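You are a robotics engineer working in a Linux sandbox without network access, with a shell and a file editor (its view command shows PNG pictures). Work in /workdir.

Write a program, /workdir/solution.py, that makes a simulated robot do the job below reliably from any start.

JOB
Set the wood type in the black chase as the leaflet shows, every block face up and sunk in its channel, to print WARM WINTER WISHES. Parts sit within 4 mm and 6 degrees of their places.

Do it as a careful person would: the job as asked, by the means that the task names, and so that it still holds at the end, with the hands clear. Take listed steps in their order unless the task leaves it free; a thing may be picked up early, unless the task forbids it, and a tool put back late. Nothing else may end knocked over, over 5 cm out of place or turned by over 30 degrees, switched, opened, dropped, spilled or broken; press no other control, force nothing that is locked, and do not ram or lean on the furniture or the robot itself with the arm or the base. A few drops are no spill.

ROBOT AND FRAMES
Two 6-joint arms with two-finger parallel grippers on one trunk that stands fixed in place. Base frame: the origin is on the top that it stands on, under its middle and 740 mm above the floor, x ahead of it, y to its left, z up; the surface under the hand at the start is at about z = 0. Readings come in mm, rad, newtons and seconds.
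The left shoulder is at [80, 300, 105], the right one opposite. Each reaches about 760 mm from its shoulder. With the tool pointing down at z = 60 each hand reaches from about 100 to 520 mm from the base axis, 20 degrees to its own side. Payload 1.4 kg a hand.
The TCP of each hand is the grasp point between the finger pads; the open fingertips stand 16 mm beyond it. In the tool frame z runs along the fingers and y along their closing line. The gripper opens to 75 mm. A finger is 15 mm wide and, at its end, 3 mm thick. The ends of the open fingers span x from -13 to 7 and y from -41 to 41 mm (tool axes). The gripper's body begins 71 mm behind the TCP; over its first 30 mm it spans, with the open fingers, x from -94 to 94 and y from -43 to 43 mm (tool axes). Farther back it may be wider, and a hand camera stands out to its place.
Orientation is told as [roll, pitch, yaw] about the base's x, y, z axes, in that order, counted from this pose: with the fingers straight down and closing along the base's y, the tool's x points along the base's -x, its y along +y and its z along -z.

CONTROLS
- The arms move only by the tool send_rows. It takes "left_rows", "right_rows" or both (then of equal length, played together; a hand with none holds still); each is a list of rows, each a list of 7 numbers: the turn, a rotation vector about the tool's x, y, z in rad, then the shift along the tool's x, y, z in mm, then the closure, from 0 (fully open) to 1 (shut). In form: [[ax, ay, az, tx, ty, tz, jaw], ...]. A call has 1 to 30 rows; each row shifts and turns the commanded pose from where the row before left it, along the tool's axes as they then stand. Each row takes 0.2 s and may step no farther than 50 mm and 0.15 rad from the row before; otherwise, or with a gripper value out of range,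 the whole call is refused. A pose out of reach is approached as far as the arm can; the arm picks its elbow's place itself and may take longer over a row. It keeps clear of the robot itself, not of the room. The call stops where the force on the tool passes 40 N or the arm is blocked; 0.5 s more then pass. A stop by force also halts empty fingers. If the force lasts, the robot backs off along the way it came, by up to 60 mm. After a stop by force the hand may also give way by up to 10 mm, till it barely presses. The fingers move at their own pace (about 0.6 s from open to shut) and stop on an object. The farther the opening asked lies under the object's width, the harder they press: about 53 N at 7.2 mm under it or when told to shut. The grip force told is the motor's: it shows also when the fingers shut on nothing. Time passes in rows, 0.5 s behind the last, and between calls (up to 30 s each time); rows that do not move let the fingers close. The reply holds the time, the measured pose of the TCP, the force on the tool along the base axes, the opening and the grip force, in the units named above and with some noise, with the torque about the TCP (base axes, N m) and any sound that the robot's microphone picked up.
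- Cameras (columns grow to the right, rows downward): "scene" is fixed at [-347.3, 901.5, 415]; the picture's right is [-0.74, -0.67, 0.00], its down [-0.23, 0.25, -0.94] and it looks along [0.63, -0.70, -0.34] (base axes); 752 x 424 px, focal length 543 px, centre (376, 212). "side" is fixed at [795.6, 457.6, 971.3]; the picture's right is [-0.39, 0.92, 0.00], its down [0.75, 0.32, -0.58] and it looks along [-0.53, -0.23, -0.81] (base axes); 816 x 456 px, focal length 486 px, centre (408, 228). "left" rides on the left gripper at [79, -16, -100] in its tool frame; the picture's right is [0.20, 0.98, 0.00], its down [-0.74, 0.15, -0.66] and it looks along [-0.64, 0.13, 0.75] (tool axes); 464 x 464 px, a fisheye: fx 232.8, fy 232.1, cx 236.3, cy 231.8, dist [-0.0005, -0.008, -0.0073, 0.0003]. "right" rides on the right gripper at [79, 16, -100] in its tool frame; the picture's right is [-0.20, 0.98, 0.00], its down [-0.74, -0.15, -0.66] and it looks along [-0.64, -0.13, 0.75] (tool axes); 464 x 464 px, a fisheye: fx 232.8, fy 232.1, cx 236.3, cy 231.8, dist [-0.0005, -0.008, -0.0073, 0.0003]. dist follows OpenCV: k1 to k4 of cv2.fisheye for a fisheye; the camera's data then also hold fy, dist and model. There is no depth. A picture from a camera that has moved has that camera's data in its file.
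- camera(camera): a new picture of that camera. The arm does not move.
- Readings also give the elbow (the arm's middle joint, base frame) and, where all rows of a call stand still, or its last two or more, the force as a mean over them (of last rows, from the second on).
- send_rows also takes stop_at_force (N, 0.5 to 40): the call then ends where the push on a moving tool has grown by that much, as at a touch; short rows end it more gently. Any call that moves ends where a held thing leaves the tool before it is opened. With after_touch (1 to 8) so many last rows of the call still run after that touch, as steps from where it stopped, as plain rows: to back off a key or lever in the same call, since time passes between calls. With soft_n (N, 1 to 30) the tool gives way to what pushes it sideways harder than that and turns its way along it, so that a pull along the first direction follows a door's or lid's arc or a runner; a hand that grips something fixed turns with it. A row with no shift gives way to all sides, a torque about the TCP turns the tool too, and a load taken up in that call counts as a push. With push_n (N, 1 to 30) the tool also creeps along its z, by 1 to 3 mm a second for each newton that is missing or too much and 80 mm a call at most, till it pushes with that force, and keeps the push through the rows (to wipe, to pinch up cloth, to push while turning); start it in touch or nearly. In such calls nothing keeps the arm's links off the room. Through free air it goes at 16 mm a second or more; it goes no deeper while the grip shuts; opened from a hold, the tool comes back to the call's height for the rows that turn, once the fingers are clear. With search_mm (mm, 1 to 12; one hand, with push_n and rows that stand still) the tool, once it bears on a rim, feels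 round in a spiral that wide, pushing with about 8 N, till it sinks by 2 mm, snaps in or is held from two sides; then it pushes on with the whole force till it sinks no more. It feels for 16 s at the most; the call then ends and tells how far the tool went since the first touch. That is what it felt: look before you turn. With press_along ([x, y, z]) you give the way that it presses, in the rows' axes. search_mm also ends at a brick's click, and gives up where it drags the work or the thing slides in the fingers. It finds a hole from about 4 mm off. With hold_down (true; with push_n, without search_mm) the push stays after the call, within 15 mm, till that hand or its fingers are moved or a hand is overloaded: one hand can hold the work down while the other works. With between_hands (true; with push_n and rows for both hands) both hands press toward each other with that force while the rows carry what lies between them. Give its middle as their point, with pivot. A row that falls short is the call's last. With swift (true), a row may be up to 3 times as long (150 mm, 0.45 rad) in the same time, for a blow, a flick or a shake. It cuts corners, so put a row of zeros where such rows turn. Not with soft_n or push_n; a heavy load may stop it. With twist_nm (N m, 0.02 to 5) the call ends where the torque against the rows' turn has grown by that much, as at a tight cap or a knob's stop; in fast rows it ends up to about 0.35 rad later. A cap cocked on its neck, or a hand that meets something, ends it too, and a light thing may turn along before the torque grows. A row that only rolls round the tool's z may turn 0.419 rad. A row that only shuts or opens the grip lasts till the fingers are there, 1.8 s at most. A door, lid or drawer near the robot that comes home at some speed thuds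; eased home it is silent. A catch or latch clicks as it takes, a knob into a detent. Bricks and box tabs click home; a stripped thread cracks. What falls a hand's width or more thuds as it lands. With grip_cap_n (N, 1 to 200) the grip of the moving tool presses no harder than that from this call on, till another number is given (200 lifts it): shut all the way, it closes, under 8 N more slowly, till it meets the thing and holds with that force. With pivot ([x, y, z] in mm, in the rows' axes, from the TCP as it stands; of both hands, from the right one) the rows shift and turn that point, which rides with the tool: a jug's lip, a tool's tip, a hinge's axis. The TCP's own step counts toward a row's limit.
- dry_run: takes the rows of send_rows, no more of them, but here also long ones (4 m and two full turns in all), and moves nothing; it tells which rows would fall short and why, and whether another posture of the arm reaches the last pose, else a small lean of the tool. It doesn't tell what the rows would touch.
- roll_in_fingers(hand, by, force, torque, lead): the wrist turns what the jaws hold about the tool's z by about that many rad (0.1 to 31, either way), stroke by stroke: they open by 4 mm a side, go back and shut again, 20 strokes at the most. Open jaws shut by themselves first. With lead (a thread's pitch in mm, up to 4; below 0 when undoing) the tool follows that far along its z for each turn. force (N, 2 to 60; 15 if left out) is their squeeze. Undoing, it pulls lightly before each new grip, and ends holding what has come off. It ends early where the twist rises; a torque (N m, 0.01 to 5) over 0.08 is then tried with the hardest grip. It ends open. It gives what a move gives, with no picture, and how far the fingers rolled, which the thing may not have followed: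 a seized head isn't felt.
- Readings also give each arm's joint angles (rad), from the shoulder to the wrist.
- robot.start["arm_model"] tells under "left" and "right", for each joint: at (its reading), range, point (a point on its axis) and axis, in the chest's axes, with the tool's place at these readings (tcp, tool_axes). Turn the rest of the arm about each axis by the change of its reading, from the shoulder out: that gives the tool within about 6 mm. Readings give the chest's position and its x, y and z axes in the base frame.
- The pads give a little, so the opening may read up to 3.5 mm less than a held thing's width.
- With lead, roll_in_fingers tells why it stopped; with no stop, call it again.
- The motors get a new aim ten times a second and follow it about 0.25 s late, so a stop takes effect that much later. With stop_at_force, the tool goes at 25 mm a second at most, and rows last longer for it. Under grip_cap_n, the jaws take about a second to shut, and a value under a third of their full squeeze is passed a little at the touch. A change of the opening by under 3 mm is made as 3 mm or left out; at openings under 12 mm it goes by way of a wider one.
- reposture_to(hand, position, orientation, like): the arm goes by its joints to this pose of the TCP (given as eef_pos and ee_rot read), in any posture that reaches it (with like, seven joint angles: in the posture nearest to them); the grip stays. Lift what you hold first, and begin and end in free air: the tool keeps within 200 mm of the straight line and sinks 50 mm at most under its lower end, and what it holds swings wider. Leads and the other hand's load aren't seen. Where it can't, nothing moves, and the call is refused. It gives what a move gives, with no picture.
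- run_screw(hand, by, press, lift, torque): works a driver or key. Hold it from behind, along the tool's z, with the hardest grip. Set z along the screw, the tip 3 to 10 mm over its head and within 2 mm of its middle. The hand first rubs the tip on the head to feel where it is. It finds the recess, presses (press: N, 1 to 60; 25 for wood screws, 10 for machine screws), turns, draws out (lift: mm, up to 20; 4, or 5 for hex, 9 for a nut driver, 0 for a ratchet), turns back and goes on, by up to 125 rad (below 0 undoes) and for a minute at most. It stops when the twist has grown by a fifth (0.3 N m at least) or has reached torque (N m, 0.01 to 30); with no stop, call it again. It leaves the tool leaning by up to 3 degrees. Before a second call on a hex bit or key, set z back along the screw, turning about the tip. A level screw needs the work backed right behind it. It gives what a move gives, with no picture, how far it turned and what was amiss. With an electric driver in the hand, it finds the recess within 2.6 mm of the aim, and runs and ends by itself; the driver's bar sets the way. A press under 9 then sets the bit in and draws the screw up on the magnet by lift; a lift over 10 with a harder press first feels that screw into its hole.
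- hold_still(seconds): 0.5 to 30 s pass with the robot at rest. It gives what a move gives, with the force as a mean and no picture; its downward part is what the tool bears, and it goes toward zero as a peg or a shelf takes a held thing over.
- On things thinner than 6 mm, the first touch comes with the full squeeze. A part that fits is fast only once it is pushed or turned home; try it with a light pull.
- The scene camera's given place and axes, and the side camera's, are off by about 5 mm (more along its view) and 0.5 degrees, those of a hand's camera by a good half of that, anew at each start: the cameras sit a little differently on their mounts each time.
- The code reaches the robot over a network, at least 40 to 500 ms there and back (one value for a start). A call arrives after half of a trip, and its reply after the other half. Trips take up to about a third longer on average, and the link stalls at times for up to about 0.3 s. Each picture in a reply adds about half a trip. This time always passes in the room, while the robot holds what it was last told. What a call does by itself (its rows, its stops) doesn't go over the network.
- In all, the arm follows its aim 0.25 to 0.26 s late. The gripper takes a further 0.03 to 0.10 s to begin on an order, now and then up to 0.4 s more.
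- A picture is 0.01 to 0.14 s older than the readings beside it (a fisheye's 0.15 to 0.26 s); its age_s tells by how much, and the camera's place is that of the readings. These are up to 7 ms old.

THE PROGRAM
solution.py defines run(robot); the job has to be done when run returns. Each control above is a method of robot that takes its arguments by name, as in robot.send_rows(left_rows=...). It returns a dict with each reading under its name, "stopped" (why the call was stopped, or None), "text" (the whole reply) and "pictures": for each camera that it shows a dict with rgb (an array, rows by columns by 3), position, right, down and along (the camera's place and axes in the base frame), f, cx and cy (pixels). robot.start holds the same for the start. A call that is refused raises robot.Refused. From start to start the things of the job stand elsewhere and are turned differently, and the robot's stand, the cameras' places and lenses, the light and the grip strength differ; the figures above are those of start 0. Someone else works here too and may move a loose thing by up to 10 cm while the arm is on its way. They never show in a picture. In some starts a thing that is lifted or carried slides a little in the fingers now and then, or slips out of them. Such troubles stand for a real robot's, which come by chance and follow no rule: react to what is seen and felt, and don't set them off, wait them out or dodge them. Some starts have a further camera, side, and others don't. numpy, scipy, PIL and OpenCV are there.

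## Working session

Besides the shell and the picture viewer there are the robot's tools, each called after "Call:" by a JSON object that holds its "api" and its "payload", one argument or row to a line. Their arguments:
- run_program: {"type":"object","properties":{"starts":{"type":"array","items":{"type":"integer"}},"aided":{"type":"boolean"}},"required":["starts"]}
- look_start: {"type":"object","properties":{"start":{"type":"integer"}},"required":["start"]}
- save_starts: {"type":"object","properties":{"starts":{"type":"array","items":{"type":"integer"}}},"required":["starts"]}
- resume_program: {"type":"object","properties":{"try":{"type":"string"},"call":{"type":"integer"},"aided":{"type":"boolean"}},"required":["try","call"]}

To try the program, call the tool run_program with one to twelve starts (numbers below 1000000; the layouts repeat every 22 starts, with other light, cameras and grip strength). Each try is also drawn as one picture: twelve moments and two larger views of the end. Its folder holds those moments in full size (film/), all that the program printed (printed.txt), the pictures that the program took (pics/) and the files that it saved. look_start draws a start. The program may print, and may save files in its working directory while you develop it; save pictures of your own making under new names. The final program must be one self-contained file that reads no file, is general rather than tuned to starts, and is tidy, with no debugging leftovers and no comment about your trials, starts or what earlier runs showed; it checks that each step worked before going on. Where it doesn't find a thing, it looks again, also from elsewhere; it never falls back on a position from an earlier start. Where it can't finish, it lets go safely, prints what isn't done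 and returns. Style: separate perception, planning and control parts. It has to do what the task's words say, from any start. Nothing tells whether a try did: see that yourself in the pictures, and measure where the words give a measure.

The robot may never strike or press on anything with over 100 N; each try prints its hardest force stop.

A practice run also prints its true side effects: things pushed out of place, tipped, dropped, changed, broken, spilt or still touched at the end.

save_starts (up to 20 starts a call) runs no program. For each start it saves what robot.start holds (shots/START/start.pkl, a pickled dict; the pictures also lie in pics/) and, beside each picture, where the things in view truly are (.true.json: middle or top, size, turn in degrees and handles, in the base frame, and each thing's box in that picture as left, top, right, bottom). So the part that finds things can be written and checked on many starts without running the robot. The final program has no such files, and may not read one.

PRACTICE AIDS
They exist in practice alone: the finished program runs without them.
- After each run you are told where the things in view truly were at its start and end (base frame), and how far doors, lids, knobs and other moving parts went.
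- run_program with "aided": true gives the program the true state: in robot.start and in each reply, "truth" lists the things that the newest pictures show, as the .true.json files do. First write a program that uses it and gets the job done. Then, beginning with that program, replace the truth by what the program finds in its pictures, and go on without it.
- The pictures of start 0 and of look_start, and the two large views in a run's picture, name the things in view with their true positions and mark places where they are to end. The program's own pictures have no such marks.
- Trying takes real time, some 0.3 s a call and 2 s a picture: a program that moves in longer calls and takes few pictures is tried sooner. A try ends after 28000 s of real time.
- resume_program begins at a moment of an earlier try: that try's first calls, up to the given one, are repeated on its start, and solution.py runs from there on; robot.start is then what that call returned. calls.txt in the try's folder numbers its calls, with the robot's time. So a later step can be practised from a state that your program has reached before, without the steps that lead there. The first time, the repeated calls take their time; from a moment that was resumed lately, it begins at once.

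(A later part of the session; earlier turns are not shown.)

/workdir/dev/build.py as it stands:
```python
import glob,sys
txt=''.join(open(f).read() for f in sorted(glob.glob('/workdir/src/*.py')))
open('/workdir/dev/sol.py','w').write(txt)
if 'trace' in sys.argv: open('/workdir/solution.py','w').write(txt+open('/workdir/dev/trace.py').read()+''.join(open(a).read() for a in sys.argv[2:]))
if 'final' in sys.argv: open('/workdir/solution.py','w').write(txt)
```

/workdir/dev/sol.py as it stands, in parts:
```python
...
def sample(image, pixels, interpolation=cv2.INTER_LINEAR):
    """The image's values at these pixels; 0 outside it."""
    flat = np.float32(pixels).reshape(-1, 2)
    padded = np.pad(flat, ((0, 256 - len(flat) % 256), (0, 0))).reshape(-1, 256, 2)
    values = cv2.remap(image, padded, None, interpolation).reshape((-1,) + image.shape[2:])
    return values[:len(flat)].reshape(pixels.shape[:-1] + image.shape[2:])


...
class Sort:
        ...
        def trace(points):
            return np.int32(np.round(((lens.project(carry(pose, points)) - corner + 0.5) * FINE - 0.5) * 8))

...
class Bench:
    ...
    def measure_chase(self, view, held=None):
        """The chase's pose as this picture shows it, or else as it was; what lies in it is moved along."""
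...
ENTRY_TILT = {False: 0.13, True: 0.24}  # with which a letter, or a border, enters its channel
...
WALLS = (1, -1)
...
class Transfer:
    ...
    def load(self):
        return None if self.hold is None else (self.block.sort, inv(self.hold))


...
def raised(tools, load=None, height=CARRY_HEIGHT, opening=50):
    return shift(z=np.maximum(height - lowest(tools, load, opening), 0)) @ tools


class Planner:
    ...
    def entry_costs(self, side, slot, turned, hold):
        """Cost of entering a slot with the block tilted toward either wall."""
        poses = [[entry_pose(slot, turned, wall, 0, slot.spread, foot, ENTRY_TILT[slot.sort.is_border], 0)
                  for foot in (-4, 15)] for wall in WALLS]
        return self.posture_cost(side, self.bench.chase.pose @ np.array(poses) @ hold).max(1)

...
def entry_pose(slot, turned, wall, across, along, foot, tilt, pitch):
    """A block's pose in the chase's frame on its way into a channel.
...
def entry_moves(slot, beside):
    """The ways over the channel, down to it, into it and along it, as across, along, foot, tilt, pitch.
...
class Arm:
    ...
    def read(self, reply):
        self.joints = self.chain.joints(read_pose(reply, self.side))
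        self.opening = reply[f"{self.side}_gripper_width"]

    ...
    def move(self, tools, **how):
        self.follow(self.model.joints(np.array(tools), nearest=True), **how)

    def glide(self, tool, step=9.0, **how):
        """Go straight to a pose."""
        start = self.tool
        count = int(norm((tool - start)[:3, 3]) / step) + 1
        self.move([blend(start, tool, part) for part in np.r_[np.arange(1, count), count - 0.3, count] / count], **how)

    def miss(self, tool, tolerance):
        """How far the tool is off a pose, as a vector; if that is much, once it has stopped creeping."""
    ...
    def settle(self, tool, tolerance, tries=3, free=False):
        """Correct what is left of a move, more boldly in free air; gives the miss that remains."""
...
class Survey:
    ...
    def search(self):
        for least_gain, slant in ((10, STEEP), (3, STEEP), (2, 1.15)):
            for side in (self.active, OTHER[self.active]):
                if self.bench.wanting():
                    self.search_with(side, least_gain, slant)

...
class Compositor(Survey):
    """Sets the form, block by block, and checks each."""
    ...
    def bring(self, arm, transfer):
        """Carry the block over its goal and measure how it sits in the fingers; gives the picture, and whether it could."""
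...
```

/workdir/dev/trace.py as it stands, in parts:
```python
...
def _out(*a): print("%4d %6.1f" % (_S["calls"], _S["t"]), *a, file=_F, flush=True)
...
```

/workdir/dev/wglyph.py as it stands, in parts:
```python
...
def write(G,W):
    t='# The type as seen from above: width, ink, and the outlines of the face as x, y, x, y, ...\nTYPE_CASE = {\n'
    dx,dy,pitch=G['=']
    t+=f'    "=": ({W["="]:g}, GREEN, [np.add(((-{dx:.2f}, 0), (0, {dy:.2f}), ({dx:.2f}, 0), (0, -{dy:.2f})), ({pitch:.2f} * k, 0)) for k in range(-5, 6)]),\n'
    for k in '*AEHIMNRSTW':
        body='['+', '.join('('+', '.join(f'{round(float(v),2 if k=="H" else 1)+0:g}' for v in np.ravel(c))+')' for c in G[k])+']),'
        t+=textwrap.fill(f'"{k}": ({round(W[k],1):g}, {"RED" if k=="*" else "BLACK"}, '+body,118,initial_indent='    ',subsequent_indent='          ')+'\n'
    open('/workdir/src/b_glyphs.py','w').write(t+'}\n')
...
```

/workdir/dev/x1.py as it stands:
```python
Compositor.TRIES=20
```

```bash
cd /workdir/dev; cat > z11.py <<'E'
import re,sys,glob
for d in sorted(glob.glob(f'../runs/{sys.argv[1]}_start*')):
    A=[];v=0
    for l in open(d+'/log.txt'):
        if 'VARIANT' in l: v=l.split()[-1]
        if 'WALL' in l: A.append([v,l.split()[-1],[]])
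        m=re.search(r'ROW (\d+) foot err \[(.*?)\] rot \[(.*?)\]',l)
        if m: A[-1][2].append([float(x) for x in (m[2]+' '+m[3]).split()])
        if 'ENDZ' in l: A[-1].append(float(l.replace(']','').split()[-1]))
    for v,w,R,z in A:
        print(d[-3:],'v',v,'w',w.rjust(2),'FAIL' if z>5 else 'ok  ','x',' '.join(f"{r[0]:4.1f}" for r in R[4:]),'| z',' '.join(f"{r[2]:4.1f}" for r in R[4:]),'| pitch',' '.join(f"{r[4]:.1f}" for r in R[6:14:3]))
E
python3 z11.py 038
```

```text
103 v 0 w  1 FAIL x -0.6 -0.6 -0.7 -0.8 -4.0 -6.5 -6.5 -6.0 -6.2 -5.9 -5.0 -4.0 | z  0.1  2.1  2.9  3.0  3.1  2.8  2.8  4.9  6.1  7.0  8.0  9.1 | pitch 0.0 1.3 1.1
103 v 0 w -1 ok   x -0.4 -0.4 -0.4 -0.4  2.5  3.3  2.9  2.4  1.8  1.2  0.8  0.6 | z -0.3  2.2  3.1  3.1  3.7  2.5  0.7 -0.5  0.2  0.1  1.4  0.3 | pitch 0.0 -0.7 -0.4
103 v 1 w  1 ok   x -0.5 -0.9 -0.9 -1.1 -3.7 -4.4 -4.4 -3.8 -3.3 -3.0 -2.2 -1.5 | z  1.7  1.8  2.8  2.5  2.8  0.8  1.6  0.2 -0.3 -0.9  0.5  0.7 | pitch 0.1 1.1 1.0
103 v 0 w  1 ok   x  1.6  1.7  1.6  1.6 -1.3 -4.8 -4.8 -4.0 -3.6 -3.4 -2.4 -1.6 | z  2.0  1.6  2.5  2.6  0.7  0.8  1.3  1.5  0.9  1.1  1.7  0.9 | pitch -0.3 1.3 0.6
103 v 1 w  1 ok   x  0.6 -0.4  0.3  0.2 -1.6 -4.5 -3.8 -3.9 -3.3 -2.9 -2.0 -1.2 | z  1.3  2.1  2.9  3.4  1.7 -0.0  1.0  1.4  0.7  1.5  1.2  0.7 | pitch 0.0 0.9 0.9
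103 v 0 w  1 ok   x -0.1  0.1  0.3  0.1 -2.9 -5.1 -5.0 -3.8 -3.6 -3.3 -2.1 -1.4 | z  0.7  2.2  3.1  3.0  2.7  1.8  1.9  0.9  1.0  0.9  2.5  1.7 | pitch -0.1 1.0 0.9
103 v 1 w  1 ok   x  0.0  0.1  0.1  0.2 -2.5 -4.4 -4.2 -3.8 -3.5 -3.2 -2.8 -1.0 | z  1.4  1.6  2.6  3.3  2.3 -0.5  0.7  0.4 -0.3  0.1 -0.6 -0.2 | pitch 0.0 0.9 0.9
103 v 0 w  1 FAIL x  0.4  1.3  1.2  1.2 -2.5 -5.2 -5.3 -5.0 -5.2 -4.9 -4.0 -2.8 | z  0.5  2.3  3.2  3.2  3.3  3.1  3.0  5.2  6.8  7.8  8.2  9.2 | pitch -0.1 1.1 0.6
103 v 0 w -1 FAIL x  2.2  2.1  2.1  2.0  6.0  7.0  6.8  6.8  6.8  6.3  5.6  4.5 | z  0.3  2.2  3.1  3.1  3.8  3.5  2.6  4.0  4.9  6.1  7.3  8.2 | pitch -0.4 -1.5 -2.0
103 v 0 w  1 ok   x -0.7 -0.1 -0.5 -0.1 -2.6 -4.4 -3.5 -3.3 -3.0 -2.7 -1.9 -0.8 | z  0.6  1.1  2.8  2.7  2.0  1.4  1.2  1.1  1.0  0.8  0.6  0.7 | pitch 0.2 0.9 0.5
111 v 0 w  1 FAIL x -0.7  0.0  0.1  0.1 -2.9 -6.8 -6.5 -6.4 -6.2 -6.3 -5.4 -4.3 | z -0.9  2.1  3.0  3.0  2.7  2.6  2.4  4.4  5.4  6.9  7.7  8.7 | pitch 0.0 1.3 0.8
111 v 0 w -1 ok   x -1.6 -1.3 -1.3 -1.2  1.5  3.8  3.8  3.7  3.4  2.6  2.5  0.5 | z -0.4  2.5  3.4  3.4  3.6  2.8  2.8  0.8  1.0 -0.1 -1.0 -1.0 | pitch 0.5 -0.5 -0.8
111 v 1 w  1 ok   x -1.1 -0.8 -0.9 -0.2 -2.7 -3.6 -3.6 -3.2 -3.2 -2.2 -1.3 -0.2 | z  0.3  1.4  2.4  3.0  2.4 -0.1 -0.0 -1.0 -0.5 -0.2  0.0 -0.5 | pitch 0.1 0.4 0.9
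111 v 0 w -1 ok   x -1.2 -1.5 -1.7 -1.3  2.2  3.0  2.8  2.4  2.2  2.0  1.4  0.1 | z  2.4  1.1  2.2  2.2  2.8  1.7  1.5  1.2  0.5  0.1  1.4 -0.2 | pitch 0.1 -0.5 -0.5
111 v 1 w  1 ok   x -0.3 -0.4  0.0  0.1 -3.3 -4.0 -4.4 -3.6 -3.0 -2.5 -1.6 -1.4 | z -0.0  3.0  2.7  3.4  2.7  0.7  1.6  0.8 -0.2 -1.0 -0.3 -1.3 | pitch 0.0 0.7 0.6
111 v 0 w  1 FAIL x -0.9 -1.7 -1.0 -2.0 -3.6 -7.3 -6.7 -6.2 -6.2 -6.3 -5.3 -4.2 | z  1.1  1.5  2.3  2.5  2.3  2.2  2.5  4.0  5.4  6.5  7.6  8.5 | pitch 0.3 1.2 1.0
111 v 0 w -1 ok   x -0.7 -0.4 -0.8 -0.4  3.2  6.0  3.7  4.1  3.7  2.9  2.9  1.0 | z  0.8  2.3  3.5  3.3  3.6  3.6  2.3 -2.0 -1.8 -1.6  0.1 -0.4 | pitch 0.1 -1.1 -0.4
111 v 1 w  1 FAIL x -0.2 -0.2 -0.2  0.4 -2.5 -5.2 -5.1 -5.2 -5.1 -5.1 -4.2 -3.4 | z -0.0  1.8  2.8  3.5  2.8  2.2  2.2  4.3  5.4  6.8  7.5  8.6 | pitch 0.2 1.2 1.0
111 v 1 w -1 ok   x -0.3  0.1 -0.6  0.3  3.9  4.3  3.6  4.1  3.4  2.6  2.7  1.5 | z -0.7  2.2  2.9  3.5  3.4  2.7  1.4 -0.9 -0.4 -0.9  0.8 -1.0 | pitch 0.2 -0.8 -0.3
111 v 0 w  1 FAIL x -0.6 -1.3 -1.5 -1.9 -4.6 -7.5 -7.8 -7.4 -7.3 -7.0 -6.4 -5.4 | z  2.2  1.6  2.5  2.6  2.8  2.7  2.2  4.3  5.3  6.3  7.6  8.5 | pitch 0.3 1.2 1.2
111 v 0 w -1 ok   x -0.9 -0.9 -0.8 -0.8  3.3  4.1  4.4  3.9  3.4  3.2  2.3  1.4 | z  0.3  2.1  3.0  3.0  3.5  2.2  1.3 -0.6 -0.6 -1.6 -0.2 -2.6 | pitch 0.3 -0.4 -0.5
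```

```bash
cd /workdir/dev; cat > x13.py <<'E'

# practice: set one line; its last block is put in and lifted out many times, with several ways of entering
_LINE, _REP = 2, 6
def _sink(v):
    push, foot = {0: (3.5, -6), 1: (6.5, -6), 2: (5, -4.5), 3: (6.5, -5), 4: (8.5, -6)}[v]
    if v == 0: return None
    return ((-4, -5, 1), (-4, -6, 1), (-4, foot, 1), (0, foot, 1), (3.5, foot, 1), (push, foot, 1), (push, -6, 1), (push, -6, 0.6), (4.5, -6, 0.3),
            (3.5, -6, 0), (2.5, -7.5, 0), (1.5, -8.5, 0), (0, -9, 0))
def _moves(slot, beside, v):
    over, down, enter, close = entry_moves(slot, beside)
    if v:
        tilt, along = ENTRY_TILT[slot.sort.is_border], enter[-1][1]
        enter = enter[:-12] + [(a, along if k < 2 or not slot.closes_line else slot.packed + slot.slack / 3, f, tilt * p, 0) for k, (a, f, p) in enumerate(_sink(v))]
    return over, down, enter, close
_ins = Compositor.insert
def _insert(self, arm, transfer):
    bench, slot, block = self.bench, transfer.slot, transfer.block
    turned = (inv(bench.chase.pose) @ transfer.goal)[1, X] > 0
    if slot.closes_line:
      for rep in range(_REP):
        for v in range(5):
            if v in (0, 3):
                view, seen = self.bring(arm, transfer); chase = bench.measure_chase(view, block)
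            costs = self.planner.entry_costs(arm.side, slot, turned, transfer.hold)
            wall = WALLS[rep % 3 == 2]
            beside = slot.packed - slot.sort.half[X] + 2 * bool(slot.before)
            over, down, enter, close_up = (
                raised(np.array([chase @ entry_pose(slot, turned, wall, *move) @ transfer.hold for move in moves]),
                       height=chase[2, 3] + 1, opening=arm.opening + 6) for moves in _moves(slot, beside, v))
            arm.move(over); arm.settle(over[-1], 2, free=True); arm.move(down, touches=True)
            e = arm.miss(down[-1], 4.5)
            if e[Z] < 4.5:
                arm.move(enter, touches=True)
                e = arm.miss(enter[-1], 5)
                _out("TRIAL", v, wall, *e.round(1))
            arm.glide(raised(arm.tool, transfer.load), touches=True)
    return _ins(self, arm, transfer)
Compositor.insert = _insert
STEPS = (STEPS[_LINE],)
Compositor.justify = lambda *a: None
Compositor.proof = lambda *a: True
E
cat > z12.py <<'E'
import glob,re,sys,collections,numpy as np
T=collections.defaultdict(list)
for d in sorted(sum([glob.glob(f'/workdir/runs/{r}_start*') for r in sys.argv[1:]],[])):
    R=collections.defaultdict(list)
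    for l in open(d+'/log.txt'):
        if 'TRIAL' in l:
            v,w,x,y,z=l.split()[3:]; z=float(z); R[v].append(('+' if w=='1' else '-')+(f"{abs(z):.0f}" if z<5 else 'X')); T[v].append(z)
    print(d.split('/')[-1],' | '.join(v+': '+' '.join(R[v]) for v in sorted(R)))
for v in sorted(T): z=np.array(T[v]); print(v,len(z),'fail',(z>=5).sum(),'z of ok',np.percentile(z[z<5],(5,50,95)).round(1))
E
python3 build.py trace x1.py x13.py
```

```text
(no output)
```

Call:
{"api": "run_program", "payload": {
  "starts": [103,111,110,113],
  "aided": true
}}

```text
start 103: the program ran to its end; ended at 667 s after 491 calls; force stops 0; side effects: none; picture: runs/039_start103/film.png
truly, at the start (base frame, mm): diamond border block middle [472.0, 538.0, 12.0], turned -120.0 degrees; diamond border block middle [431.0, -98.0, 12.0], turned -88.0 degrees; star block middle [233.0, -211.0, 12.0], turned -85.0 degrees; letter w block middle [377.0, 36.0, 12.0], turned -72.0 degrees; letter a block middle [105.0, 97.0, 12.0], turned 63.0 degrees; letter r block middle [306.0, 524.0, 12.0], turned 157.0 degrees; letter m block middle [322.0, 458.0, 12.0], turned -82.0 degrees; star block middle [287.0, -12.0, 12.0], turned 175.0 degrees; letter w block middle [266.0, 638.0, 12.0], turned -165.0 degrees; letter i block middle [219.0, -62.0, 12.0], turned 152.0 degrees; letter n block middle [293.0, 71.0, 12.0], turned -101.0 degrees; letter t block middle [201.0, 40.0, 12.0], turned 67.0 degrees; letter e block middle [217.0, 462.0, 12.0], turned -27.0 degrees; letter r block middle [137.0, 576.0, 12.0], turned 91.0 degrees; letter w block middle [324.0, 388.0, 12.0], turned 31.0 degrees; letter i block middle [153.0, 205.0, 12.0], turned -58.0 degrees
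truly, at the end (base frame, mm): diamond border block middle [472.0, 538.0, 12.0], turned -120.0 degrees; diamond border block middle [431.0, -98.0, 12.0], turned -88.0 degrees; star block middle [233.0, -211.0, 12.0], turned -85.0 degrees; letter w block middle [377.0, 36.0, 12.0], turned -72.0 degrees; letter a block middle [105.0, 97.0, 12.0], turned 63.0 degrees; letter r block middle [306.0, 524.0, 12.0], turned 157.0 degrees; letter m block middle [322.0, 458.0, 12.0], turned -82.0 degrees; star block middle [287.0, -12.0, 12.0], turned 175.0 degrees; letter w block middle [266.0, 638.0, 12.0], turned -165.0 degrees; letter i block middle [335.0, 181.0, 15.0], turned 90.0 degrees; letter n block middle [334.0, 206.0, 15.0], turned -90.0 degrees; letter t block middle [334.0, 238.0, 15.0], turned -90.0 degrees; letter e block middle [336.0, 265.0, 15.0], turned -90.0 degrees; letter r block middle [335.0, 296.0, 15.0], turned -90.0 degrees; letter w block middle [334.0, 151.0, 15.0], turned -90.0 degrees; letter i block middle [153.0, 205.0, 12.0], turned -58.0 degrees
The form is set.

start 111: the program ran to its end; ended at 757 s after 569 calls; force stops 0; side effects: none; picture: runs/039_start111/film.png
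truly, at the start (base frame, mm): diamond border block middle [543.0, 380.0, 12.0], turned 179.0 degrees; diamond border block middle [399.0, -280.0, 12.0], turned -57.0 degrees; star block middle [298.0, -277.0, 12.0], turned 35.0 degrees; letter w block middle [355.0, -65.0, 12.0], turned 114.0 degrees; letter a block middle [233.0, -182.0, 12.0], turned 38.0 degrees; letter r block middle [284.0, 448.0, 12.0], turned 153.0 degrees; letter m block middle [203.0, 404.0, 12.0], turned 4.0 degrees; star block middle [451.0, -107.0, 12.0], turned -67.0 degrees; letter w block middle [347.0, 360.0, 12.0], turned -98.0 degrees; letter i block middle [108.0, -167.0, 12.0], turned -178.0 degrees; letter n block middle [34.0, -109.0, 12.0], turned -107.0 degrees; letter t block middle [447.0, -32.0, 12.0], turned -148.0 degrees; letter e block middle [429.0, 333.0, 12.0], turned -61.0 degrees; letter r block middle [319.0, 506.0, 12.0], turned 116.0 degrees; letter w block middle [477.0, 474.0, 12.0], turned -73.0 degrees; letter i block middle [398.0, 489.0, 12.0], turned 57.0 degrees
truly, at the end (base frame, mm): diamond border block middle [543.0, 380.0, 12.0], turned 179.0 degrees; diamond border block middle [399.0, -280.0, 12.0], turned -57.0 degrees; star block middle [298.0, -277.0, 12.0], turned 35.0 degrees; letter w block middle [355.0, -65.0, 12.0], turned 114.0 degrees; letter a block middle [233.0, -182.0, 12.0], turned 38.0 degrees; letter r block middle [335.0, 194.0, 15.0], turned -90.0 degrees; letter m block middle [203.0, 404.0, 12.0], turned 4.0 degrees; star block middle [451.0, -107.0, 12.0], turned -67.0 degrees; letter w block middle [335.0, 51.0, 15.0], turned -90.0 degrees; letter i block middle [108.0, -167.0, 12.0], turned -178.0 degrees;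 letter n block middle [335.0, 106.0, 15.0], turned -90.0 degrees; letter t block middle [335.0, 138.0, 15.0], turned -90.0 degrees; letter e block middle [334.0, 165.0, 15.0], turned -90.0 degrees; letter r block middle [319.0, 506.0, 12.0], turned 116.0 degrees; letter w block middle [477.0, 474.0, 12.0], turned -73.0 degrees; letter i block middle [335.0, 81.0, 15.0], turned -90.0 degrees
The form is set.

start 110: the program ran to its end; ended at 645 s after 431 calls; force stops 0; side effects: none; picture: runs/039_start110/film.png
truly, at the start (base frame, mm): diamond border block middle [473.0, 450.0, 12.0], turned 95.0 degrees; diamond border block middle [554.0, -57.0, 12.0], turned -165.0 degrees; star block middle [79.0, 70.0, 12.0], turned 171.0 degrees; letter w block middle [216.0, -87.0, 12.0], turned 107.0 degrees; letter a block middle [159.0, -198.0, 12.0], turned 152.0 degrees; letter r block middle [353.0, 381.0, 12.0], turned -140.0 degrees; letter m block middle [155.0, 391.0, 12.0], turned 106.0 degrees; star block middle [301.0, 32.0, 12.0], turned 167.0 degrees; letter w block middle [437.0, 632.0, 12.0], turned 71.0 degrees; letter i block middle [156.0, 11.0, 12.0], turned 41.0 degrees; letter n block middle [404.0, -95.0, 12.0], turned -114.0 degrees; letter t block middle [134.0, -107.0, 12.0], turned 67.0 degrees; letter e block middle [262.0, 366.0, 12.0], turned -81.0 degrees; letter r block middle [299.0, 481.0, 12.0], turned 14.0 degrees; letter w block middle [188.0, 458.0, 12.0], turned 35.0 degrees; letter i block middle [269.0, 635.0, 12.0], turned 7.0 degrees
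truly, at the end (base frame, mm): diamond border block middle [473.0, 450.0, 12.0], turned 95.0 degrees; diamond border block middle [554.0, -57.0, 12.0], turned -165.0 degrees; star block middle [79.0, 70.0, 12.0], turned 171.0 degrees; letter w block middle [216.0, -87.0, 12.0], turned 107.0 degrees; letter a block middle [159.0, -198.0, 12.0], turned 152.0 degrees; letter r block middle [335.0, 295.0, 15.0], turned -91.0 degrees; letter m block middle [155.0, 391.0, 12.0], turned 106.0 degrees; star block middle [301.0, 32.0, 12.0], turned 167.0 degrees; letter w block middle [437.0, 632.0, 12.0], turned 71.0 degrees; letter i block middle [335.0, 181.0, 15.0], turned 90.0 degrees; letter n block middle [336.0, 206.0, 15.0], turned -90.0 degrees; letter t block middle [336.0, 238.0, 15.0], turned -90.0 degrees; letter e block middle [335.0, 265.0, 15.0], turned -90.0 degrees; letter r block middle [299.0, 481.0, 12.0], turned 14.0 degrees; letter w block middle [335.0, 151.0, 15.0], turned -90.0 degrees; letter i block middle [269.0, 635.0, 12.0], turned 7.0 degrees
The form is set.

start 113: the program ran to its end; ended at 1598 s after 1088 calls; force stops 0; side effects: none; picture: runs/039_start113/film.png
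truly, at the start (base frame, mm): diamond border block middle [408.0, 126.0, 12.0], turned -4.0 degrees; diamond border block middle [520.0, -508.0, 12.0], turned 105.0 degrees; star block middle [67.0, -443.0, 12.0], turned 20.0 degrees; letter w block middle [272.0, -385.0, 12.0], turned 116.0 degrees; letter a block middle [164.0, -376.0, 12.0], turned 120.0 degrees; letter r block middle [157.0, -120.0, 12.0], turned -126.0 degrees; letter m block middle [219.0, 67.0, 12.0], turned 127.0 degrees; star block middle [332.0, -517.0, 12.0], turned -122.0 degrees; letter w block middle [186.0, 145.0, 12.0], turned 5.0 degrees; letter i block middle [351.0, -361.0, 12.0], turned 115.0 degrees; letter n block middle [143.0, -267.0, 12.0], turned 163.0 degrees; letter t block middle [303.0, -450.0, 12.0], turned -125.0 degrees; letter e block middle [195.0, 219.0, 12.0], turned -81.0 degrees; letter r block middle [223.0, -15.0, 12.0], turned -70.0 degrees; letter w block middle [461.0, 29.0, 12.0], turned -175.0 degrees; letter i block middle [85.0, -70.0, 12.0], turned 170.0 degrees
truly, at the end (base frame, mm): diamond border block middle [408.0, 126.0, 12.0], turned -4.0 degrees; diamond border block middle [520.0, -508.0, 12.0], turned 105.0 degrees; star block middle [67.0, -443.0, 12.0], turned 20.0 degrees; letter w block middle [335.0, -249.0, 15.0], turned -90.0 degrees; letter a block middle [164.0, -376.0, 12.0], turned 120.0 degrees; letter r block middle [157.0, -120.0, 12.0], turned -126.0 degrees; letter m block middle [219.0, 67.0, 12.0], turned 127.0 degrees; star block middle [332.0, -517.0, 12.0], turned -122.0 degrees; letter w block middle [186.0, 145.0, 12.0], turned 5.0 degrees; letter i block middle [335.0, -219.0, 15.0], turned -90.0 degrees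; letter n block middle [336.0, -194.0, 15.0], turned -90.0 degrees; letter t block middle [335.0, -162.0, 15.0], turned -90.0 degrees; letter e block middle [195.0, 219.0, 12.0], turned -81.0 degrees; letter r block middle [335.0, -106.0, 15.0], turned -89.0 degrees; letter w block middle [461.0, 29.0, 12.0], turned -175.0 degrees; letter i block middle [85.0, -70.0, 12.0], turned 170.0 degrees
R of WINTER: the block does not go in; trying again
R of WINTER: the block does not go in; trying again
The form is set.
```

```bash
cd /workdir/dev; python3 z12.py 039
```

```text
039_start103 0: +X +X -1 +X +1 -X | 1: +0 +0 -0 +0 +0 -0 | 2: +1 +0 -1 +0 +0 -0 | 3: +0 +0 -0 +0 +0 -0 | 4: +0 +0 -0 +0 +0 -0
039_start110 0: +X +X -0 +X +X -0 | 1: +0 +1 -0 +2 +1 -0 | 2: +0 +1 -0 +X +1 -0 | 3: +0 +1 -1 +1 +1 -1 | 4: +0 +1 -0 +1 +2 -0
039_start111 0: +X +X -0 +X +X -X | 1: +X +X -0 +X +X -0 | 2: +X +X -0 +X +X -0 | 3: +0 +X -0 +X +X -0 | 4: +X +X -0 +X +X -0
039_start113 0: +1 +0 -X +1 +X -X +0 +0 -X +0 +0 -X +0 +1 -1 +1 +2 -2 | 1: +0 +0 -0 +1 +0 -X +0 +0 -1 +0 +0 -X +0 +1 -2 +1 +2 -2 | 2: +0 +0 -1 +1 +1 -X +0 +0 -0 +0 +0 -X +0 +1 -1 +2 +2 -1 | 3: +0 +0 -X +0 +0 -X +1 +0 -0 +0 +0 -0 +1 +1 -1 +1 +2 -2 | 4: +0 +0 -1 +0 +0 -X +0 +0 -0 +0 +0 -0 +1 +1 -1 +2 +2 -2
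0 36 fail 18 z of ok [-0.5  0.4  1.5]
1 36 fail 6 z of ok [-0.5  0.4  1.7]
2 36 fail 7 z of ok [-0.5  0.4  1.5]
3 36 fail 5 z of ok [-0.4  0.4  1.4]
4 36 fail 5 z of ok [-0.4  0.3  1.8]
```

```bash
cd /workdir/dev; cat > z13.py <<'E'
import glob,re,sys,pickle,numpy as np
d=glob.glob(f'/workdir/runs/{sys.argv[1]}')[0]
D=pickle.load(open(d+'/trace.pkl','rb')); T={e[1]:e[6] for e in D if e[0]=='view'}
ls=open(d+'/log.txt').read().split('\n'); n=0
for i,l in enumerate(ls):
    m=re.search(r"mv (\w) (\d+) \[(.*?)\] err \[(.*?)\]",l)
    if m: mv=np.array(m[3].split(),float); err=np.array(m[4].split(),float)
    if ' held R' in l:
        t=T.get(int(l.split()[0])) or []; b=[x for x in t if x['name']=='letter r block' and x['centre'][2]>30]
        h=mv; print('held',l.split('nominal')[1],'true',b and (b[0]['centre'],b[0]['yaw']),'lag',err)
    if 'TRIAL' in l:
        print('   ',' '.join(l.split()[3:]),'true x at end %.1f'%(b[0]['centre'][0]+mv[0]-h[0]-335) if b else ''); n+=1
        if n>=int(sys.argv[2]): break
E
python3 z13.py 039_start111 15; python3 z13.py 039_start113 30 | tail -22
```

```text
held  (-2.1 -0.2 0.8 | -0.4 1.0 0.2) true ([330.0, 196.0, 51.0], -90.0) lag [-3.7 -1.   0.5]
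    0 1 -4.2 4.2 8.5 true x at end -5.0
    1 1 -1.7 1.4 8.8 true x at end -3.0
    2 1 -0.7 0.9 9.0 true x at end -2.0
held  (-1.2 -0.2 1.2 | -0.4 1.6 -0.2) true ([332.0, 195.0, 49.0], -90.0) lag [-1.3  0.9 -1.9]
    3 1 0.3 0.3 0.2 true x at end -1.0
    4 1 -3.0 -0.3 9.1 true x at end -4.0
held  (-0.8 -0.2 1.7 | -0.4 2.3 -0.4) true ([331.0, 195.0, 49.0], -90.0) lag [-2.4  0.4 -1.8]
    0 1 -3.6 2.7 9.2 true x at end -5.0
    1 1 -2.5 -1.3 9.7 true x at end -4.0
    2 1 -3.5 0.6 9.1 true x at end -5.0
held  (-1.8 -0.3 1.4 | -0.4 1.4 0.1) true ([332.0, 196.0, 48.0], -89.0) lag [-2.2  0.6 -2. ]
    3 1 -2.4 -0.5 9.0 true x at end -3.0
    4 1 -1.1 -0.6 9.2 true x at end -1.0
held  (-1.2 -0.2 1.6 | -0.4 2.2 -0.1) true ([333.0, 195.0, 50.0], -90.0) lag [-0.3  0.8 -0.3]
    0 -1 0.3 2.5 0.2 true x at end -1.0
    1 -1 1.5 -0.7 0.3 true x at end 0.0
    2 -1 0.2 -1.2 0.4 true x at end -1.0
held  (-1.1 -0.2 1.7 | -0.4 2.9 -0.1) true ([333.0, 194.0, 50.0], -90.0) lag [-1.1 -1.  -0. ]
    3 -1 0.5 -0.9 -0.4 true x at end 0.0
    4 -1 1.5 -0.8 -0.2 true x at end 1.0
    4 -1 0.8 -1.2 1.0 true x at end 1.0
held  (1.5 0.4 1.2 | 0.0 -1.0 0.3) true ([335.0, -103.0, 48.0], -90.0) lag [0.3 0.2 0. ]
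    0 1 0.6 1.5 0.6 true x at end 1.0
    1 1 0.7 0.2 0.9 true x at end 1.0
    2 1 0.7 -0.2 0.9 true x at end 1.0
held  (1.6 0.4 1.3 | 0.0 -1.1 0.3) true ([337.0, -102.0, 48.0], -90.0) lag [2.3 1.5 0. ]
    3 1 0.7 0.2 0.2 true x at end 1.0
    4 1 0.3 -0.2 0.5 true x at end 1.0
held  (1.9 0.4 1.5 | 0.0 -1.2 0.3) true ([337.0, -103.0, 49.0], -90.0) lag [2.5 0.5 0.6]
    0 1 1.1 4.0 10.0 true x at end 2.0
    1 1 0.9 -0.7 0.0 true x at end 1.0
    2 1 0.4 -0.4 0.6 true x at end 1.0
held  (2.2 0.4 1.8 | 0.1 -1.3 0.4) true ([337.0, -103.0, 47.0], -90.0) lag [ 2.2  0.2 -0.7]
    3 1 0.7 -0.4 0.5 true x at end 1.0
    4 1 0.4 -0.5 0.1 true x at end 1.0
held  (2.3 0.3 1.9 | 0.1 -1.3 0.5) true ([336.0, -104.0, 47.0], -90.0) lag [ 1.8 -0.9 -0.8]
    0 -1 7.6 4.3 10.1 true x at end 7.0
    1 -1 7.1 0.7 10.6 true x at end 6.0
    2 -1 7.3 1.4 10.4 true x at end 7.0
held  (2.3 0.3 2.0 | 0.1 -1.4 0.5) true ([338.0, -102.0, 47.0], -90.0) lag [ 2.7  0.6 -1.2]
    3 -1 8.4 0.7 11.0 true x at end 8.0
    4 -1 7.9 0.0 11.0 true x at end 8.0
```

```bash
cd /workdir/dev; python3 - <<'E'
s=open('x13.py').read()
s=s.replace("_LINE, _REP = 2, 6","_REP = 2").replace("    if slot.closes_line:\n      for rep","    if not getattr(slot, 'done', 0):\n      slot.done = 1\n      for rep")
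s=s.replace("for v in range(5):","for v in _rnd.sample((0, 1, 3), 3):").replace("if v in (0, 3):","if True:").replace("WALLS[rep % 3 == 2]","WALLS[rep]\n            if np.isinf(costs[rep]) or not seen: continue")
s=s.replace("beside = slot.packed - slot.sort.half[X] + 2 * bool(slot.before)","beside = (inv(bench.chase.pose) @ slot.before.block.pose)[1, 3] + slot.before.sort.half[X] if slot.before else -slot.channel_end")
s=s.replace('_out("TRIAL", v, wall, *e.round(1))','_out("TRIAL", v, wall, *e.round(1), "B" if slot.sort.is_border else "C" if slot.closes_line else "L")')
s=s.replace("STEPS = (STEPS[_LINE],)\n","import random as _rnd\n").replace("Compositor.justify = lambda *a: None\nCompositor.proof = lambda *a: True\n","")
open('x14.py','w').write(s)
E
cat > z14.py <<'E'
import glob,re,sys,collections,numpy as np
T=collections.defaultdict(list)
for d in sorted(sum([glob.glob(f'/workdir/runs/{r}_start*') for r in sys.argv[1:]],[])):
    F=[]
    for l in open(d+'/log.txt'):
        if 'TRIAL' in l:
            v,w,x,y,z,k=l.split()[3:]; z=float(z); T[k,v].append(z)
            if z>=5: F.append(f"{k}{v}{'+' if w=='1' else '-'}({float(x):.0f})@{l.split()[0]}")
    print(d.split('/')[-1],*F)
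for v in sorted(T): z=np.array(T[v]); print(v,len(z),'fail',(z>=5).sum(),'z of ok',np.percentile(z[z<5],(5,50,95)).round(1))
E
python3 build.py trace x1.py x14.py
```

```text
(no output)
```

Call:
{"api": "run_program", "payload": {
  "starts": [114,115,116,117,118,119],
  "aided": true
}}

```text
start 114: the program ran to its end; ended at 2716 s after 2007 calls; force stops 0; side effects: none; picture: runs/040_start114/film.png
truly, at the start (base frame, mm): diamond border block middle [487.0, 363.0, 12.0], turned 2.0 degrees; diamond border block middle [370.0, -323.0, 12.0], turned -18.0 degrees; star block middle [291.0, -198.0, 12.0], turned 81.0 degrees; letter w block middle [301.0, -405.0, 12.0], turned -108.0 degrees; letter a block middle [172.0, -188.0, 12.0], turned 17.0 degrees; letter r block middle [441.0, 273.0, 12.0], turned -83.0 degrees; letter m block middle [280.0, 456.0, 12.0], turned 30.0 degrees; star block middle [441.0, -186.0, 12.0], turned -62.0 degrees; letter w block middle [374.0, 448.0, 12.0], turned -107.0 degrees; letter i block middle [539.0, -223.0, 12.0], turned -130.0 degrees; letter n block middle [374.0, -224.0, 12.0], turned 61.0 degrees; letter t block middle [159.0, -280.0, 12.0], turned -29.0 degrees; letter e block middle [440.0, 213.0, 12.0], turned -157.0 degrees; letter r block middle [574.0, 300.0, 12.0], turned -14.0 degrees; letter w block middle [331.0, 263.0, 12.0], turned -136.0 degrees; letter i block middle [281.0, 199.0, 12.0], turned -28.0 degrees
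truly, at the end (base frame, mm): diamond border block middle [437.0, 19.0, 15.0], turned -90.0 degrees; diamond border block middle [233.0, 19.0, 15.0], turned 90.0 degrees; star block middle [390.0, 105.0, 15.0], turned 90.0 degrees; letter w block middle [391.0, -32.0, 15.0], turned -90.0 degrees; letter a block middle [390.0, 5.0, 15.0], turned -90.0 degrees; letter r block middle [390.0, 37.0, 15.0], turned -90.0 degrees; letter m block middle [390.0, 73.0, 15.0], turned -90.0 degrees; star block middle [391.0, -65.0, 15.0], turned -90.0 degrees; letter w block middle [279.0, -43.0, 15.0], turned -90.0 degrees; letter i block middle [279.0, -13.0, 15.0], turned -90.0 degrees; letter n block middle [335.0, 6.0, 15.0], turned -90.0 degrees; letter t block middle [334.0, 40.0, 15.0], turned -90.0 degrees; letter e block middle [279.0, 64.0, 15.0], turned -90.0 degrees; letter r block middle [335.0, 96.0, 15.0], turned -90.0 degrees; letter w block middle [335.0, -49.0, 15.0], turned -90.0 degrees; letter i block middle [335.0, -19.0, 15.0], turned -90.0 degrees
The form is set.

start 115: the program ran to its end; ended at 2976 s after 1992 calls; force stops 0; side effects: none; picture: runs/040_start115/film.png
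truly, at the start (base frame, mm): diamond border block middle [450.0, 451.0, 12.0], turned -105.0 degrees; diamond border block middle [555.0, -248.0, 12.0], turned 44.0 degrees; star block middle [175.0, -224.0, 12.0], turned 7.0 degrees; letter w block middle [267.0, -360.0, 12.0], turned 0.0 degrees; letter a block middle [125.0, -28.0, 12.0], turned -88.0 degrees; letter r block middle [124.0, 558.0, 12.0], turned 134.0 degrees; letter m block middle [98.0, 484.0, 12.0], turned -35.0 degrees; star block middle [30.0, -119.0, 12.0], turned 30.0 degrees; letter w block middle [348.0, 379.0, 12.0], turned -79.0 degrees; letter i block middle [357.0, -207.0, 12.0], turned -95.0 degrees; letter n block middle [144.0, 170.0, 12.0], turned -76.0 degrees; letter t block middle [248.0, -49.0, 12.0], turned -68.0 degrees; letter e block middle [389.0, 315.0, 12.0], turned -92.0 degrees; letter r block middle [225.0, 442.0, 12.0], turned -57.0 degrees; letter w block middle [602.0, 357.0, 12.0], turned -161.0 degrees; letter i block middle [322.0, 437.0, 12.0], turned -89.0 degrees
truly, at the end (base frame, mm): diamond border block middle [437.0, 119.0, 15.0], turned 90.0 degrees; diamond border block middle [233.0, 119.0, 15.0], turned 90.0 degrees; star block middle [390.0, 35.0, 15.0], turned 90.0 degrees; letter w block middle [335.0, 51.0, 15.0], turned -90.0 degrees; letter a block middle [390.0, 105.0, 15.0], turned -90.0 degrees; letter r block middle [391.0, 138.0, 15.0], turned -90.0 degrees; letter m block middle [391.0, 173.0, 15.0], turned -90.0 degrees; star block middle [390.0, 205.0, 15.0], turned 90.0 degrees; letter w block middle [389.0, 68.0, 15.0], turned -90.0 degrees; letter i block middle [280.0, 87.0, 15.0], turned -90.0 degrees; letter n block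 middle [335.0, 106.0, 15.0], turned -90.0 degrees; letter t block middle [334.0, 140.0, 15.0], turned -90.0 degrees; letter e block middle [335.0, 168.0, 15.0], turned -90.0 degrees; letter r block middle [335.0, 196.0, 15.0], turned -90.0 degrees; letter w block middle [279.0, 57.0, 15.0], turned -90.0 degrees; letter i block middle [335.0, 81.0, 15.0], turned 90.0 degrees
I of WISHES: the block does not sit in its place; trying again
The form is set.

start 116: the program ran to its end; ended at 2528 s after 2037 calls; force stops 0; side effects: none; picture: runs/040_start116/film.png
truly, at the start (base frame, mm): diamond border block middle [418.0, 514.0, 12.0], turned -78.0 degrees; diamond border block middle [413.0, -182.0, 12.0], turned 113.0 degrees; star block middle [166.0, -86.0, 12.0], turned 134.0 degrees; letter w block middle [232.0, -156.0, 12.0], turned 115.0 degrees; letter a block middle [105.0, 23.0, 12.0], turned 174.0 degrees; letter r block middle [152.0, 295.0, 12.0], turned 120.0 degrees; letter m block middle [57.0, 517.0, 12.0], turned 142.0 degrees; star block middle [324.0, -177.0, 12.0], turned 23.0 degrees; letter w block middle [217.0, 474.0, 12.0], turned -15.0 degrees; letter i block middle [392.0, -27.0, 12.0], turned -51.0 degrees; letter n block middle [117.0, 114.0, 12.0], turned -38.0 degrees; letter t block middle [246.0, 51.0, 12.0], turned 117.0 degrees; letter e block middle [307.0, 461.0, 12.0], turned -14.0 degrees; letter r block middle [305.0, 521.0, 12.0], turned -103.0 degrees; letter w block middle [275.0, 374.0, 12.0], turned -178.0 degrees; letter i block middle [331.0, 589.0, 12.0], turned 118.0 degrees
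truly, at the end (base frame, mm): diamond border block middle [438.0, 221.0, 15.0], turned 90.0 degrees; diamond border block middle [233.0, 221.0, 15.0], turned 90.0 degrees; star block middle [390.0, 135.0, 15.0], turned 90.0 degrees; letter w block middle [280.0, 158.0, 15.0], turned -90.0 degrees; letter a block middle [391.0, 205.0, 15.0], turned -90.0 degrees; letter r block middle [335.0, 296.0, 15.0], turned -90.0 degrees; letter m block middle [391.0, 273.0, 15.0], turned -90.0 degrees; star block middle [391.0, 305.0, 15.0], turned -90.0 degrees; letter w block middle [390.0, 168.0, 15.0], turned -90.0 degrees; letter i block middle [280.0, 188.0, 15.0], turned -90.0 degrees; letter n block middle [334.0, 206.0, 15.0], turned -90.0 degrees; letter t block middle [336.0, 241.0, 15.0], turned -90.0 degrees; letter e block middle [336.0, 268.0, 15.0], turned -90.0 degrees; letter r block middle [391.0, 238.0, 15.0], turned -90.0 degrees; letter w block middle [335.0, 151.0, 15.0], turned -90.0 degrees; letter i block middle [334.0, 181.0, 15.0], turned 90.0 degrees
The form is set.

start 117: the program ran to its end; ended at 2502 s after 1963 calls; force stops 0; side effects: none; picture: runs/040_start117/film.png
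truly, at the start (base frame, mm): diamond border block middle [499.0, 513.0, 12.0], turned -3.0 degrees; diamond border block middle [296.0, 41.0, 12.0], turned -5.0 degrees; star block middle [255.0, 362.0, 12.0], turned 87.0 degrees; letter w block middle [295.0, -260.0, 12.0], turned -38.0 degrees; letter a block middle [225.0, -67.0, 12.0], turned 162.0 degrees; letter r block middle [411.0, 644.0, 12.0], turned 67.0 degrees; letter m block middle [193.0, 382.0, 12.0], turned 91.0 degrees; star block middle [460.0, 72.0, 12.0], turned 124.0 degrees; letter w block middle [256.0, 481.0, 12.0], turned -176.0 degrees; letter i block middle [519.0, -201.0, 12.0], turned -61.0 degrees; letter n block middle [104.0, -62.0, 12.0], turned -88.0 degrees; letter t block middle [290.0, -40.0, 12.0], turned 119.0 degrees; letter e block middle [122.0, 532.0, 12.0], turned 179.0 degrees; letter r block middle [318.0, 446.0, 12.0], turned 94.0 degrees; letter w block middle [358.0, 514.0, 12.0], turned 114.0 degrees; letter i block middle [180.0, 476.0, 12.0], turned 65.0 degrees
truly, at the end (base frame, mm): diamond border block middle [232.0, 220.0, 15.0], turned -90.0 degrees; diamond border block middle [437.0, 220.0, 15.0], turned 90.0 degrees; star block middle [390.0, 135.0, 15.0], turned -90.0 degrees; letter w block middle [279.0, 158.0, 15.0], turned -90.0 degrees; letter a block middle [390.0, 205.0, 15.0], turned -90.0 degrees; letter r block middle [335.0, 296.0, 15.0], turned -90.0 degrees; letter m block middle [391.0, 273.0, 15.0], turned -90.0 degrees; star block middle [390.0, 305.0, 15.0], turned -90.0 degrees; letter w block middle [334.0, 151.0, 15.0], turned -90.0 degrees; letter i block middle [279.0, 187.0, 15.0], turned 90.0 degrees; letter n block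 middle [335.0, 206.0, 15.0], turned -90.0 degrees; letter t block middle [335.0, 240.0, 15.0], turned -90.0 degrees; letter e block middle [335.0, 268.0, 15.0], turned -90.0 degrees; letter r block middle [390.0, 238.0, 15.0], turned -90.0 degrees; letter w block middle [390.0, 168.0, 15.0], turned -90.0 degrees; letter i block middle [335.0, 181.0, 15.0], turned -90.0 degrees
The form is set.

start 118: the program ran to its end; ended at 2916 s after 2177 calls; force stops 0; side effects: none; picture: runs/040_start118/film.png
truly, at the start (base frame, mm): diamond border block middle [446.0, 99.0, 12.0], turned -85.0 degrees; diamond border block middle [497.0, -523.0, 12.0], turned -162.0 degrees; star block middle [166.0, -271.0, 12.0], turned -49.0 degrees; letter w block middle [82.0, -421.0, 12.0], turned -170.0 degrees; letter a block middle [199.0, -457.0, 12.0], turned 156.0 degrees; letter r block middle [266.0, -11.0, 12.0], turned -15.0 degrees; letter m block middle [532.0, 95.0, 12.0], turned 29.0 degrees; star block middle [269.0, -598.0, 12.0], turned -51.0 degrees; letter w block middle [331.0, 48.0, 12.0], turned -114.0 degrees; letter i block middle [201.0, -346.0, 12.0], turned -26.0 degrees; letter n block middle [312.0, -460.0, 12.0], turned 32.0 degrees; letter t block middle [429.0, -432.0, 12.0], turned 163.0 degrees; letter e block middle [213.0, 59.0, 12.0], turned 15.0 degrees; letter r block middle [262.0, 165.0, 12.0], turned 116.0 degrees; letter w block middle [81.0, -163.0, 12.0], turned 116.0 degrees; letter i block middle [82.0, -106.0, 12.0], turned -104.0 degrees
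truly, at the end (base frame, mm): diamond border block middle [233.0, -181.0, 15.0], turned -90.0 degrees; diamond border block middle [437.0, -181.0, 15.0], turned -90.0 degrees; star block middle [390.0, -95.0, 15.0], turned 90.0 degrees; letter w block middle [335.0, -249.0, 15.0], turned -90.0 degrees; letter a block middle [390.0, -195.0, 15.0], turned -90.0 degrees; letter r block middle [390.0, -162.0, 15.0], turned -90.0 degrees; letter m block middle [390.0, -127.0, 15.0], turned -90.0 degrees; star block middle [390.0, -265.0, 15.0], turned -90.0 degrees; letter w block middle [390.0, -232.0, 15.0], turned -90.0 degrees; letter i block middle [279.0, -213.0, 15.0], turned -90.0 degrees; letter n block middle [335.0, -194.0, 15.0], turned -90.0 degrees; letter t block middle [334.0, -160.0, 15.0], turned -90.0 degrees; letter e block middle [280.0, -136.0, 15.0], turned -90.0 degrees; letter r block middle [335.0, -105.0, 15.0], turned -90.0 degrees; letter w block middle [280.0, -242.0, 15.0], turned -90.0 degrees; letter i block middle [335.0, -219.0, 15.0], turned -90.0 degrees
far border: the right arm stopped short: stopped in row 13 (right hand): the held thing left the tool; the commanded pose is now the measured one; trying again
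W of WISHES: no free way leads there; trying again
W of WISHES: the block is not in the fingers; trying again
S of WISHES: the block does not go in; trying again
E of WISHES: the block does not go in; trying again
The form is set.

start 119: the program ran to its end; ended at 3180 s after 2144 calls; force stops 0; side effects: none; picture: runs/040_start119/film.png
truly, at the start (base frame, mm): diamond border block middle [399.0, 46.0, 12.0], turned 101.0 degrees; diamond border block middle [436.0, -498.0, 12.0], turned -87.0 degrees; star block middle [385.0, -392.0, 12.0], turned -135.0 degrees; letter w block middle [228.0, -649.0, 12.0], turned 103.0 degrees; letter a block middle [221.0, -444.0, 12.0], turned -54.0 degrees; letter r block middle [535.0, 121.0, 12.0], turned 78.0 degrees; letter m block middle [147.0, -95.0, 12.0], turned 160.0 degrees; star block middle [237.0, -386.0, 12.0], turned -121.0 degrees; letter w block middle [432.0, 214.0, 12.0], turned -152.0 degrees; letter i block middle [114.0, -504.0, 12.0], turned -178.0 degrees; letter n block middle [300.0, -548.0, 12.0], turned -132.0 degrees; letter t block middle [374.0, -588.0, 12.0], turned -39.0 degrees; letter e block middle [349.0, 193.0, 12.0], turned 126.0 degrees; letter r block middle [262.0, 17.0, 12.0], turned -1.0 degrees; letter w block middle [108.0, -21.0, 12.0], turned 125.0 degrees; letter i block middle [548.0, 69.0, 12.0], turned 98.0 degrees
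truly, at the end (base frame, mm): diamond border block middle [233.0, -181.0, 15.0], turned 90.0 degrees; diamond border block middle [437.0, -181.0, 15.0], turned 90.0 degrees; star block middle [390.0, -95.0, 15.0], turned 89.0 degrees; letter w block middle [390.0, -232.0, 15.0], turned -90.0 degrees; letter a block middle [391.0, -195.0, 15.0], turned -90.0 degrees; letter r block middle [335.0, -106.0, 15.0], turned -90.0 degrees; letter m block middle [391.0, -127.0, 15.0], turned -91.0 degrees; star block middle [390.0, -265.0, 15.0], turned -90.0 degrees; letter w block middle [279.0, -243.0, 15.0], turned -90.0 degrees; letter i block middle [336.0, -219.0, 15.0], turned 90.0 degrees; letter n block middle [335.0, -194.0, 15.0], turned -90.0 degrees; letter t block middle [336.0, -161.0, 15.0], turned -90.0 degrees; letter e block middle [335.0, -134.0, 15.0], turned -91.0 degrees; letter r block middle [391.0, -163.0, 15.0], turned -91.0 degrees; letter w block middle [335.0, -249.0, 15.0], turned -90.0 degrees; letter i block middle [280.0, -213.0, 15.0], turned 90.0 degrees
W of WINTER: the right arm would come too near the robot itself; trying again
The form is set.
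```

```bash
cd /workdir/dev; python3 z14.py 040; grep -n "SETBACK" ../runs/040_start{115,118,119}/log.txt | cut -c1-150
```

```text
040_start114 L3-(-2)@256 L1-(-3)@265 L3+(3)@972 C0+(-3)@1273 L0+(-2)@1507
040_start115 L3+(5)@239 L1+(4)@250 L0+(-2)@476 C0+(-3)@673 L0+(-0)@998 L0+(-3)@1180 C1+(-3)@1269 C3+(-2)@1282 C0+(-7)@1295 L1+(-2)@1808 L0+(-4)@1819 C0+(-3)@1901
040_start116 L0+(-3)@1490 L0+(-3)@1693 L1+(-2)@1814 C0+(-4)@1932 C3+(-3)@1958
040_start117 L0+(-3)@457 L0+(-2)@538 C0+(-3)@1226 C3-(-4)@1275 L0+(-1)@1653 L0+(-3)@1753 C3+(-3)@1865 C1+(-3)@1878 C0+(-4)@1891
040_start118 L0+(-0)@293 L0+(-2)@457 L0+(-3)@1133 L0+(-1)@1217 C1+(-1)@1350 L3+(-2)@1561 L0+(-3)@1570 L1+(-2)@1581 L0+(-2)@1694 L0-(2)@1725 L3+(-2)@1970 L0+(-3)@1980
040_start119 L0+(-4)@419 L0+(-3)@522 C0-(5)@1375 L0-(2)@1517 L0-(4)@1643 L3-(3)@1656 L1-(3)@1669 L0-(4)@1757 L0-(3)@1877 L1-(3)@1981 L0-(5)@1992 C0-(4)@2110
('B', '0') 17 fail 0 z of ok [-0.6  0.2  1.3]
('B', '1') 17 fail 0 z of ok [-1.   0.1  1.1]
('B', '3') 17 fail 0 z of ok [-0.8  0.2  1.1]
('C', '0') 36 fail 9 z of ok [0.  0.7 2.3]
('C', '1') 36 fail 3 z of ok [-0.6  0.6  2. ]
('C', '3') 36 fail 4 z of ok [-0.3  0.5  1.9]
('L', '0') 175 fail 26 z of ok [-0.6  0.5  1.9]
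('L', '1') 176 fail 7 z of ok [-0.6  0.5  1.8]
('L', '3') 176 fail 6 z of ok [-0.5  0.5  1.8]
../runs/040_start115/log.txt:1722:1571 2355.2 SETBACK <run_path>.Setback: the block does not sit in its place
../runs/040_start118/log.txt:129:  92  164.9 SETBACK <run_path>.Setback: the right arm stopped short: stopped in row 13 (right hand): the held thing l
../runs/040_start118/log.txt:1560:1423 1905.7 SETBACK <run_path>.Blocked: no free way leads there
../runs/040_start118/log.txt:1573:1434 1918.9 SETBACK <run_path>.Setback: the block is not in the fingers
../runs/040_start118/log.txt:1930:1769 2357.6 SETBACK <run_path>.Jammed: the block does not go in
../runs/040_start118/log.txt:2211:2023 2709.8 SETBACK <run_path>.Jammed: the block does not go in
../runs/040_start119/log.txt:879: 798 1196.9 SETBACK <run_path>.Blocked: the right arm would come too near the robot itself
```

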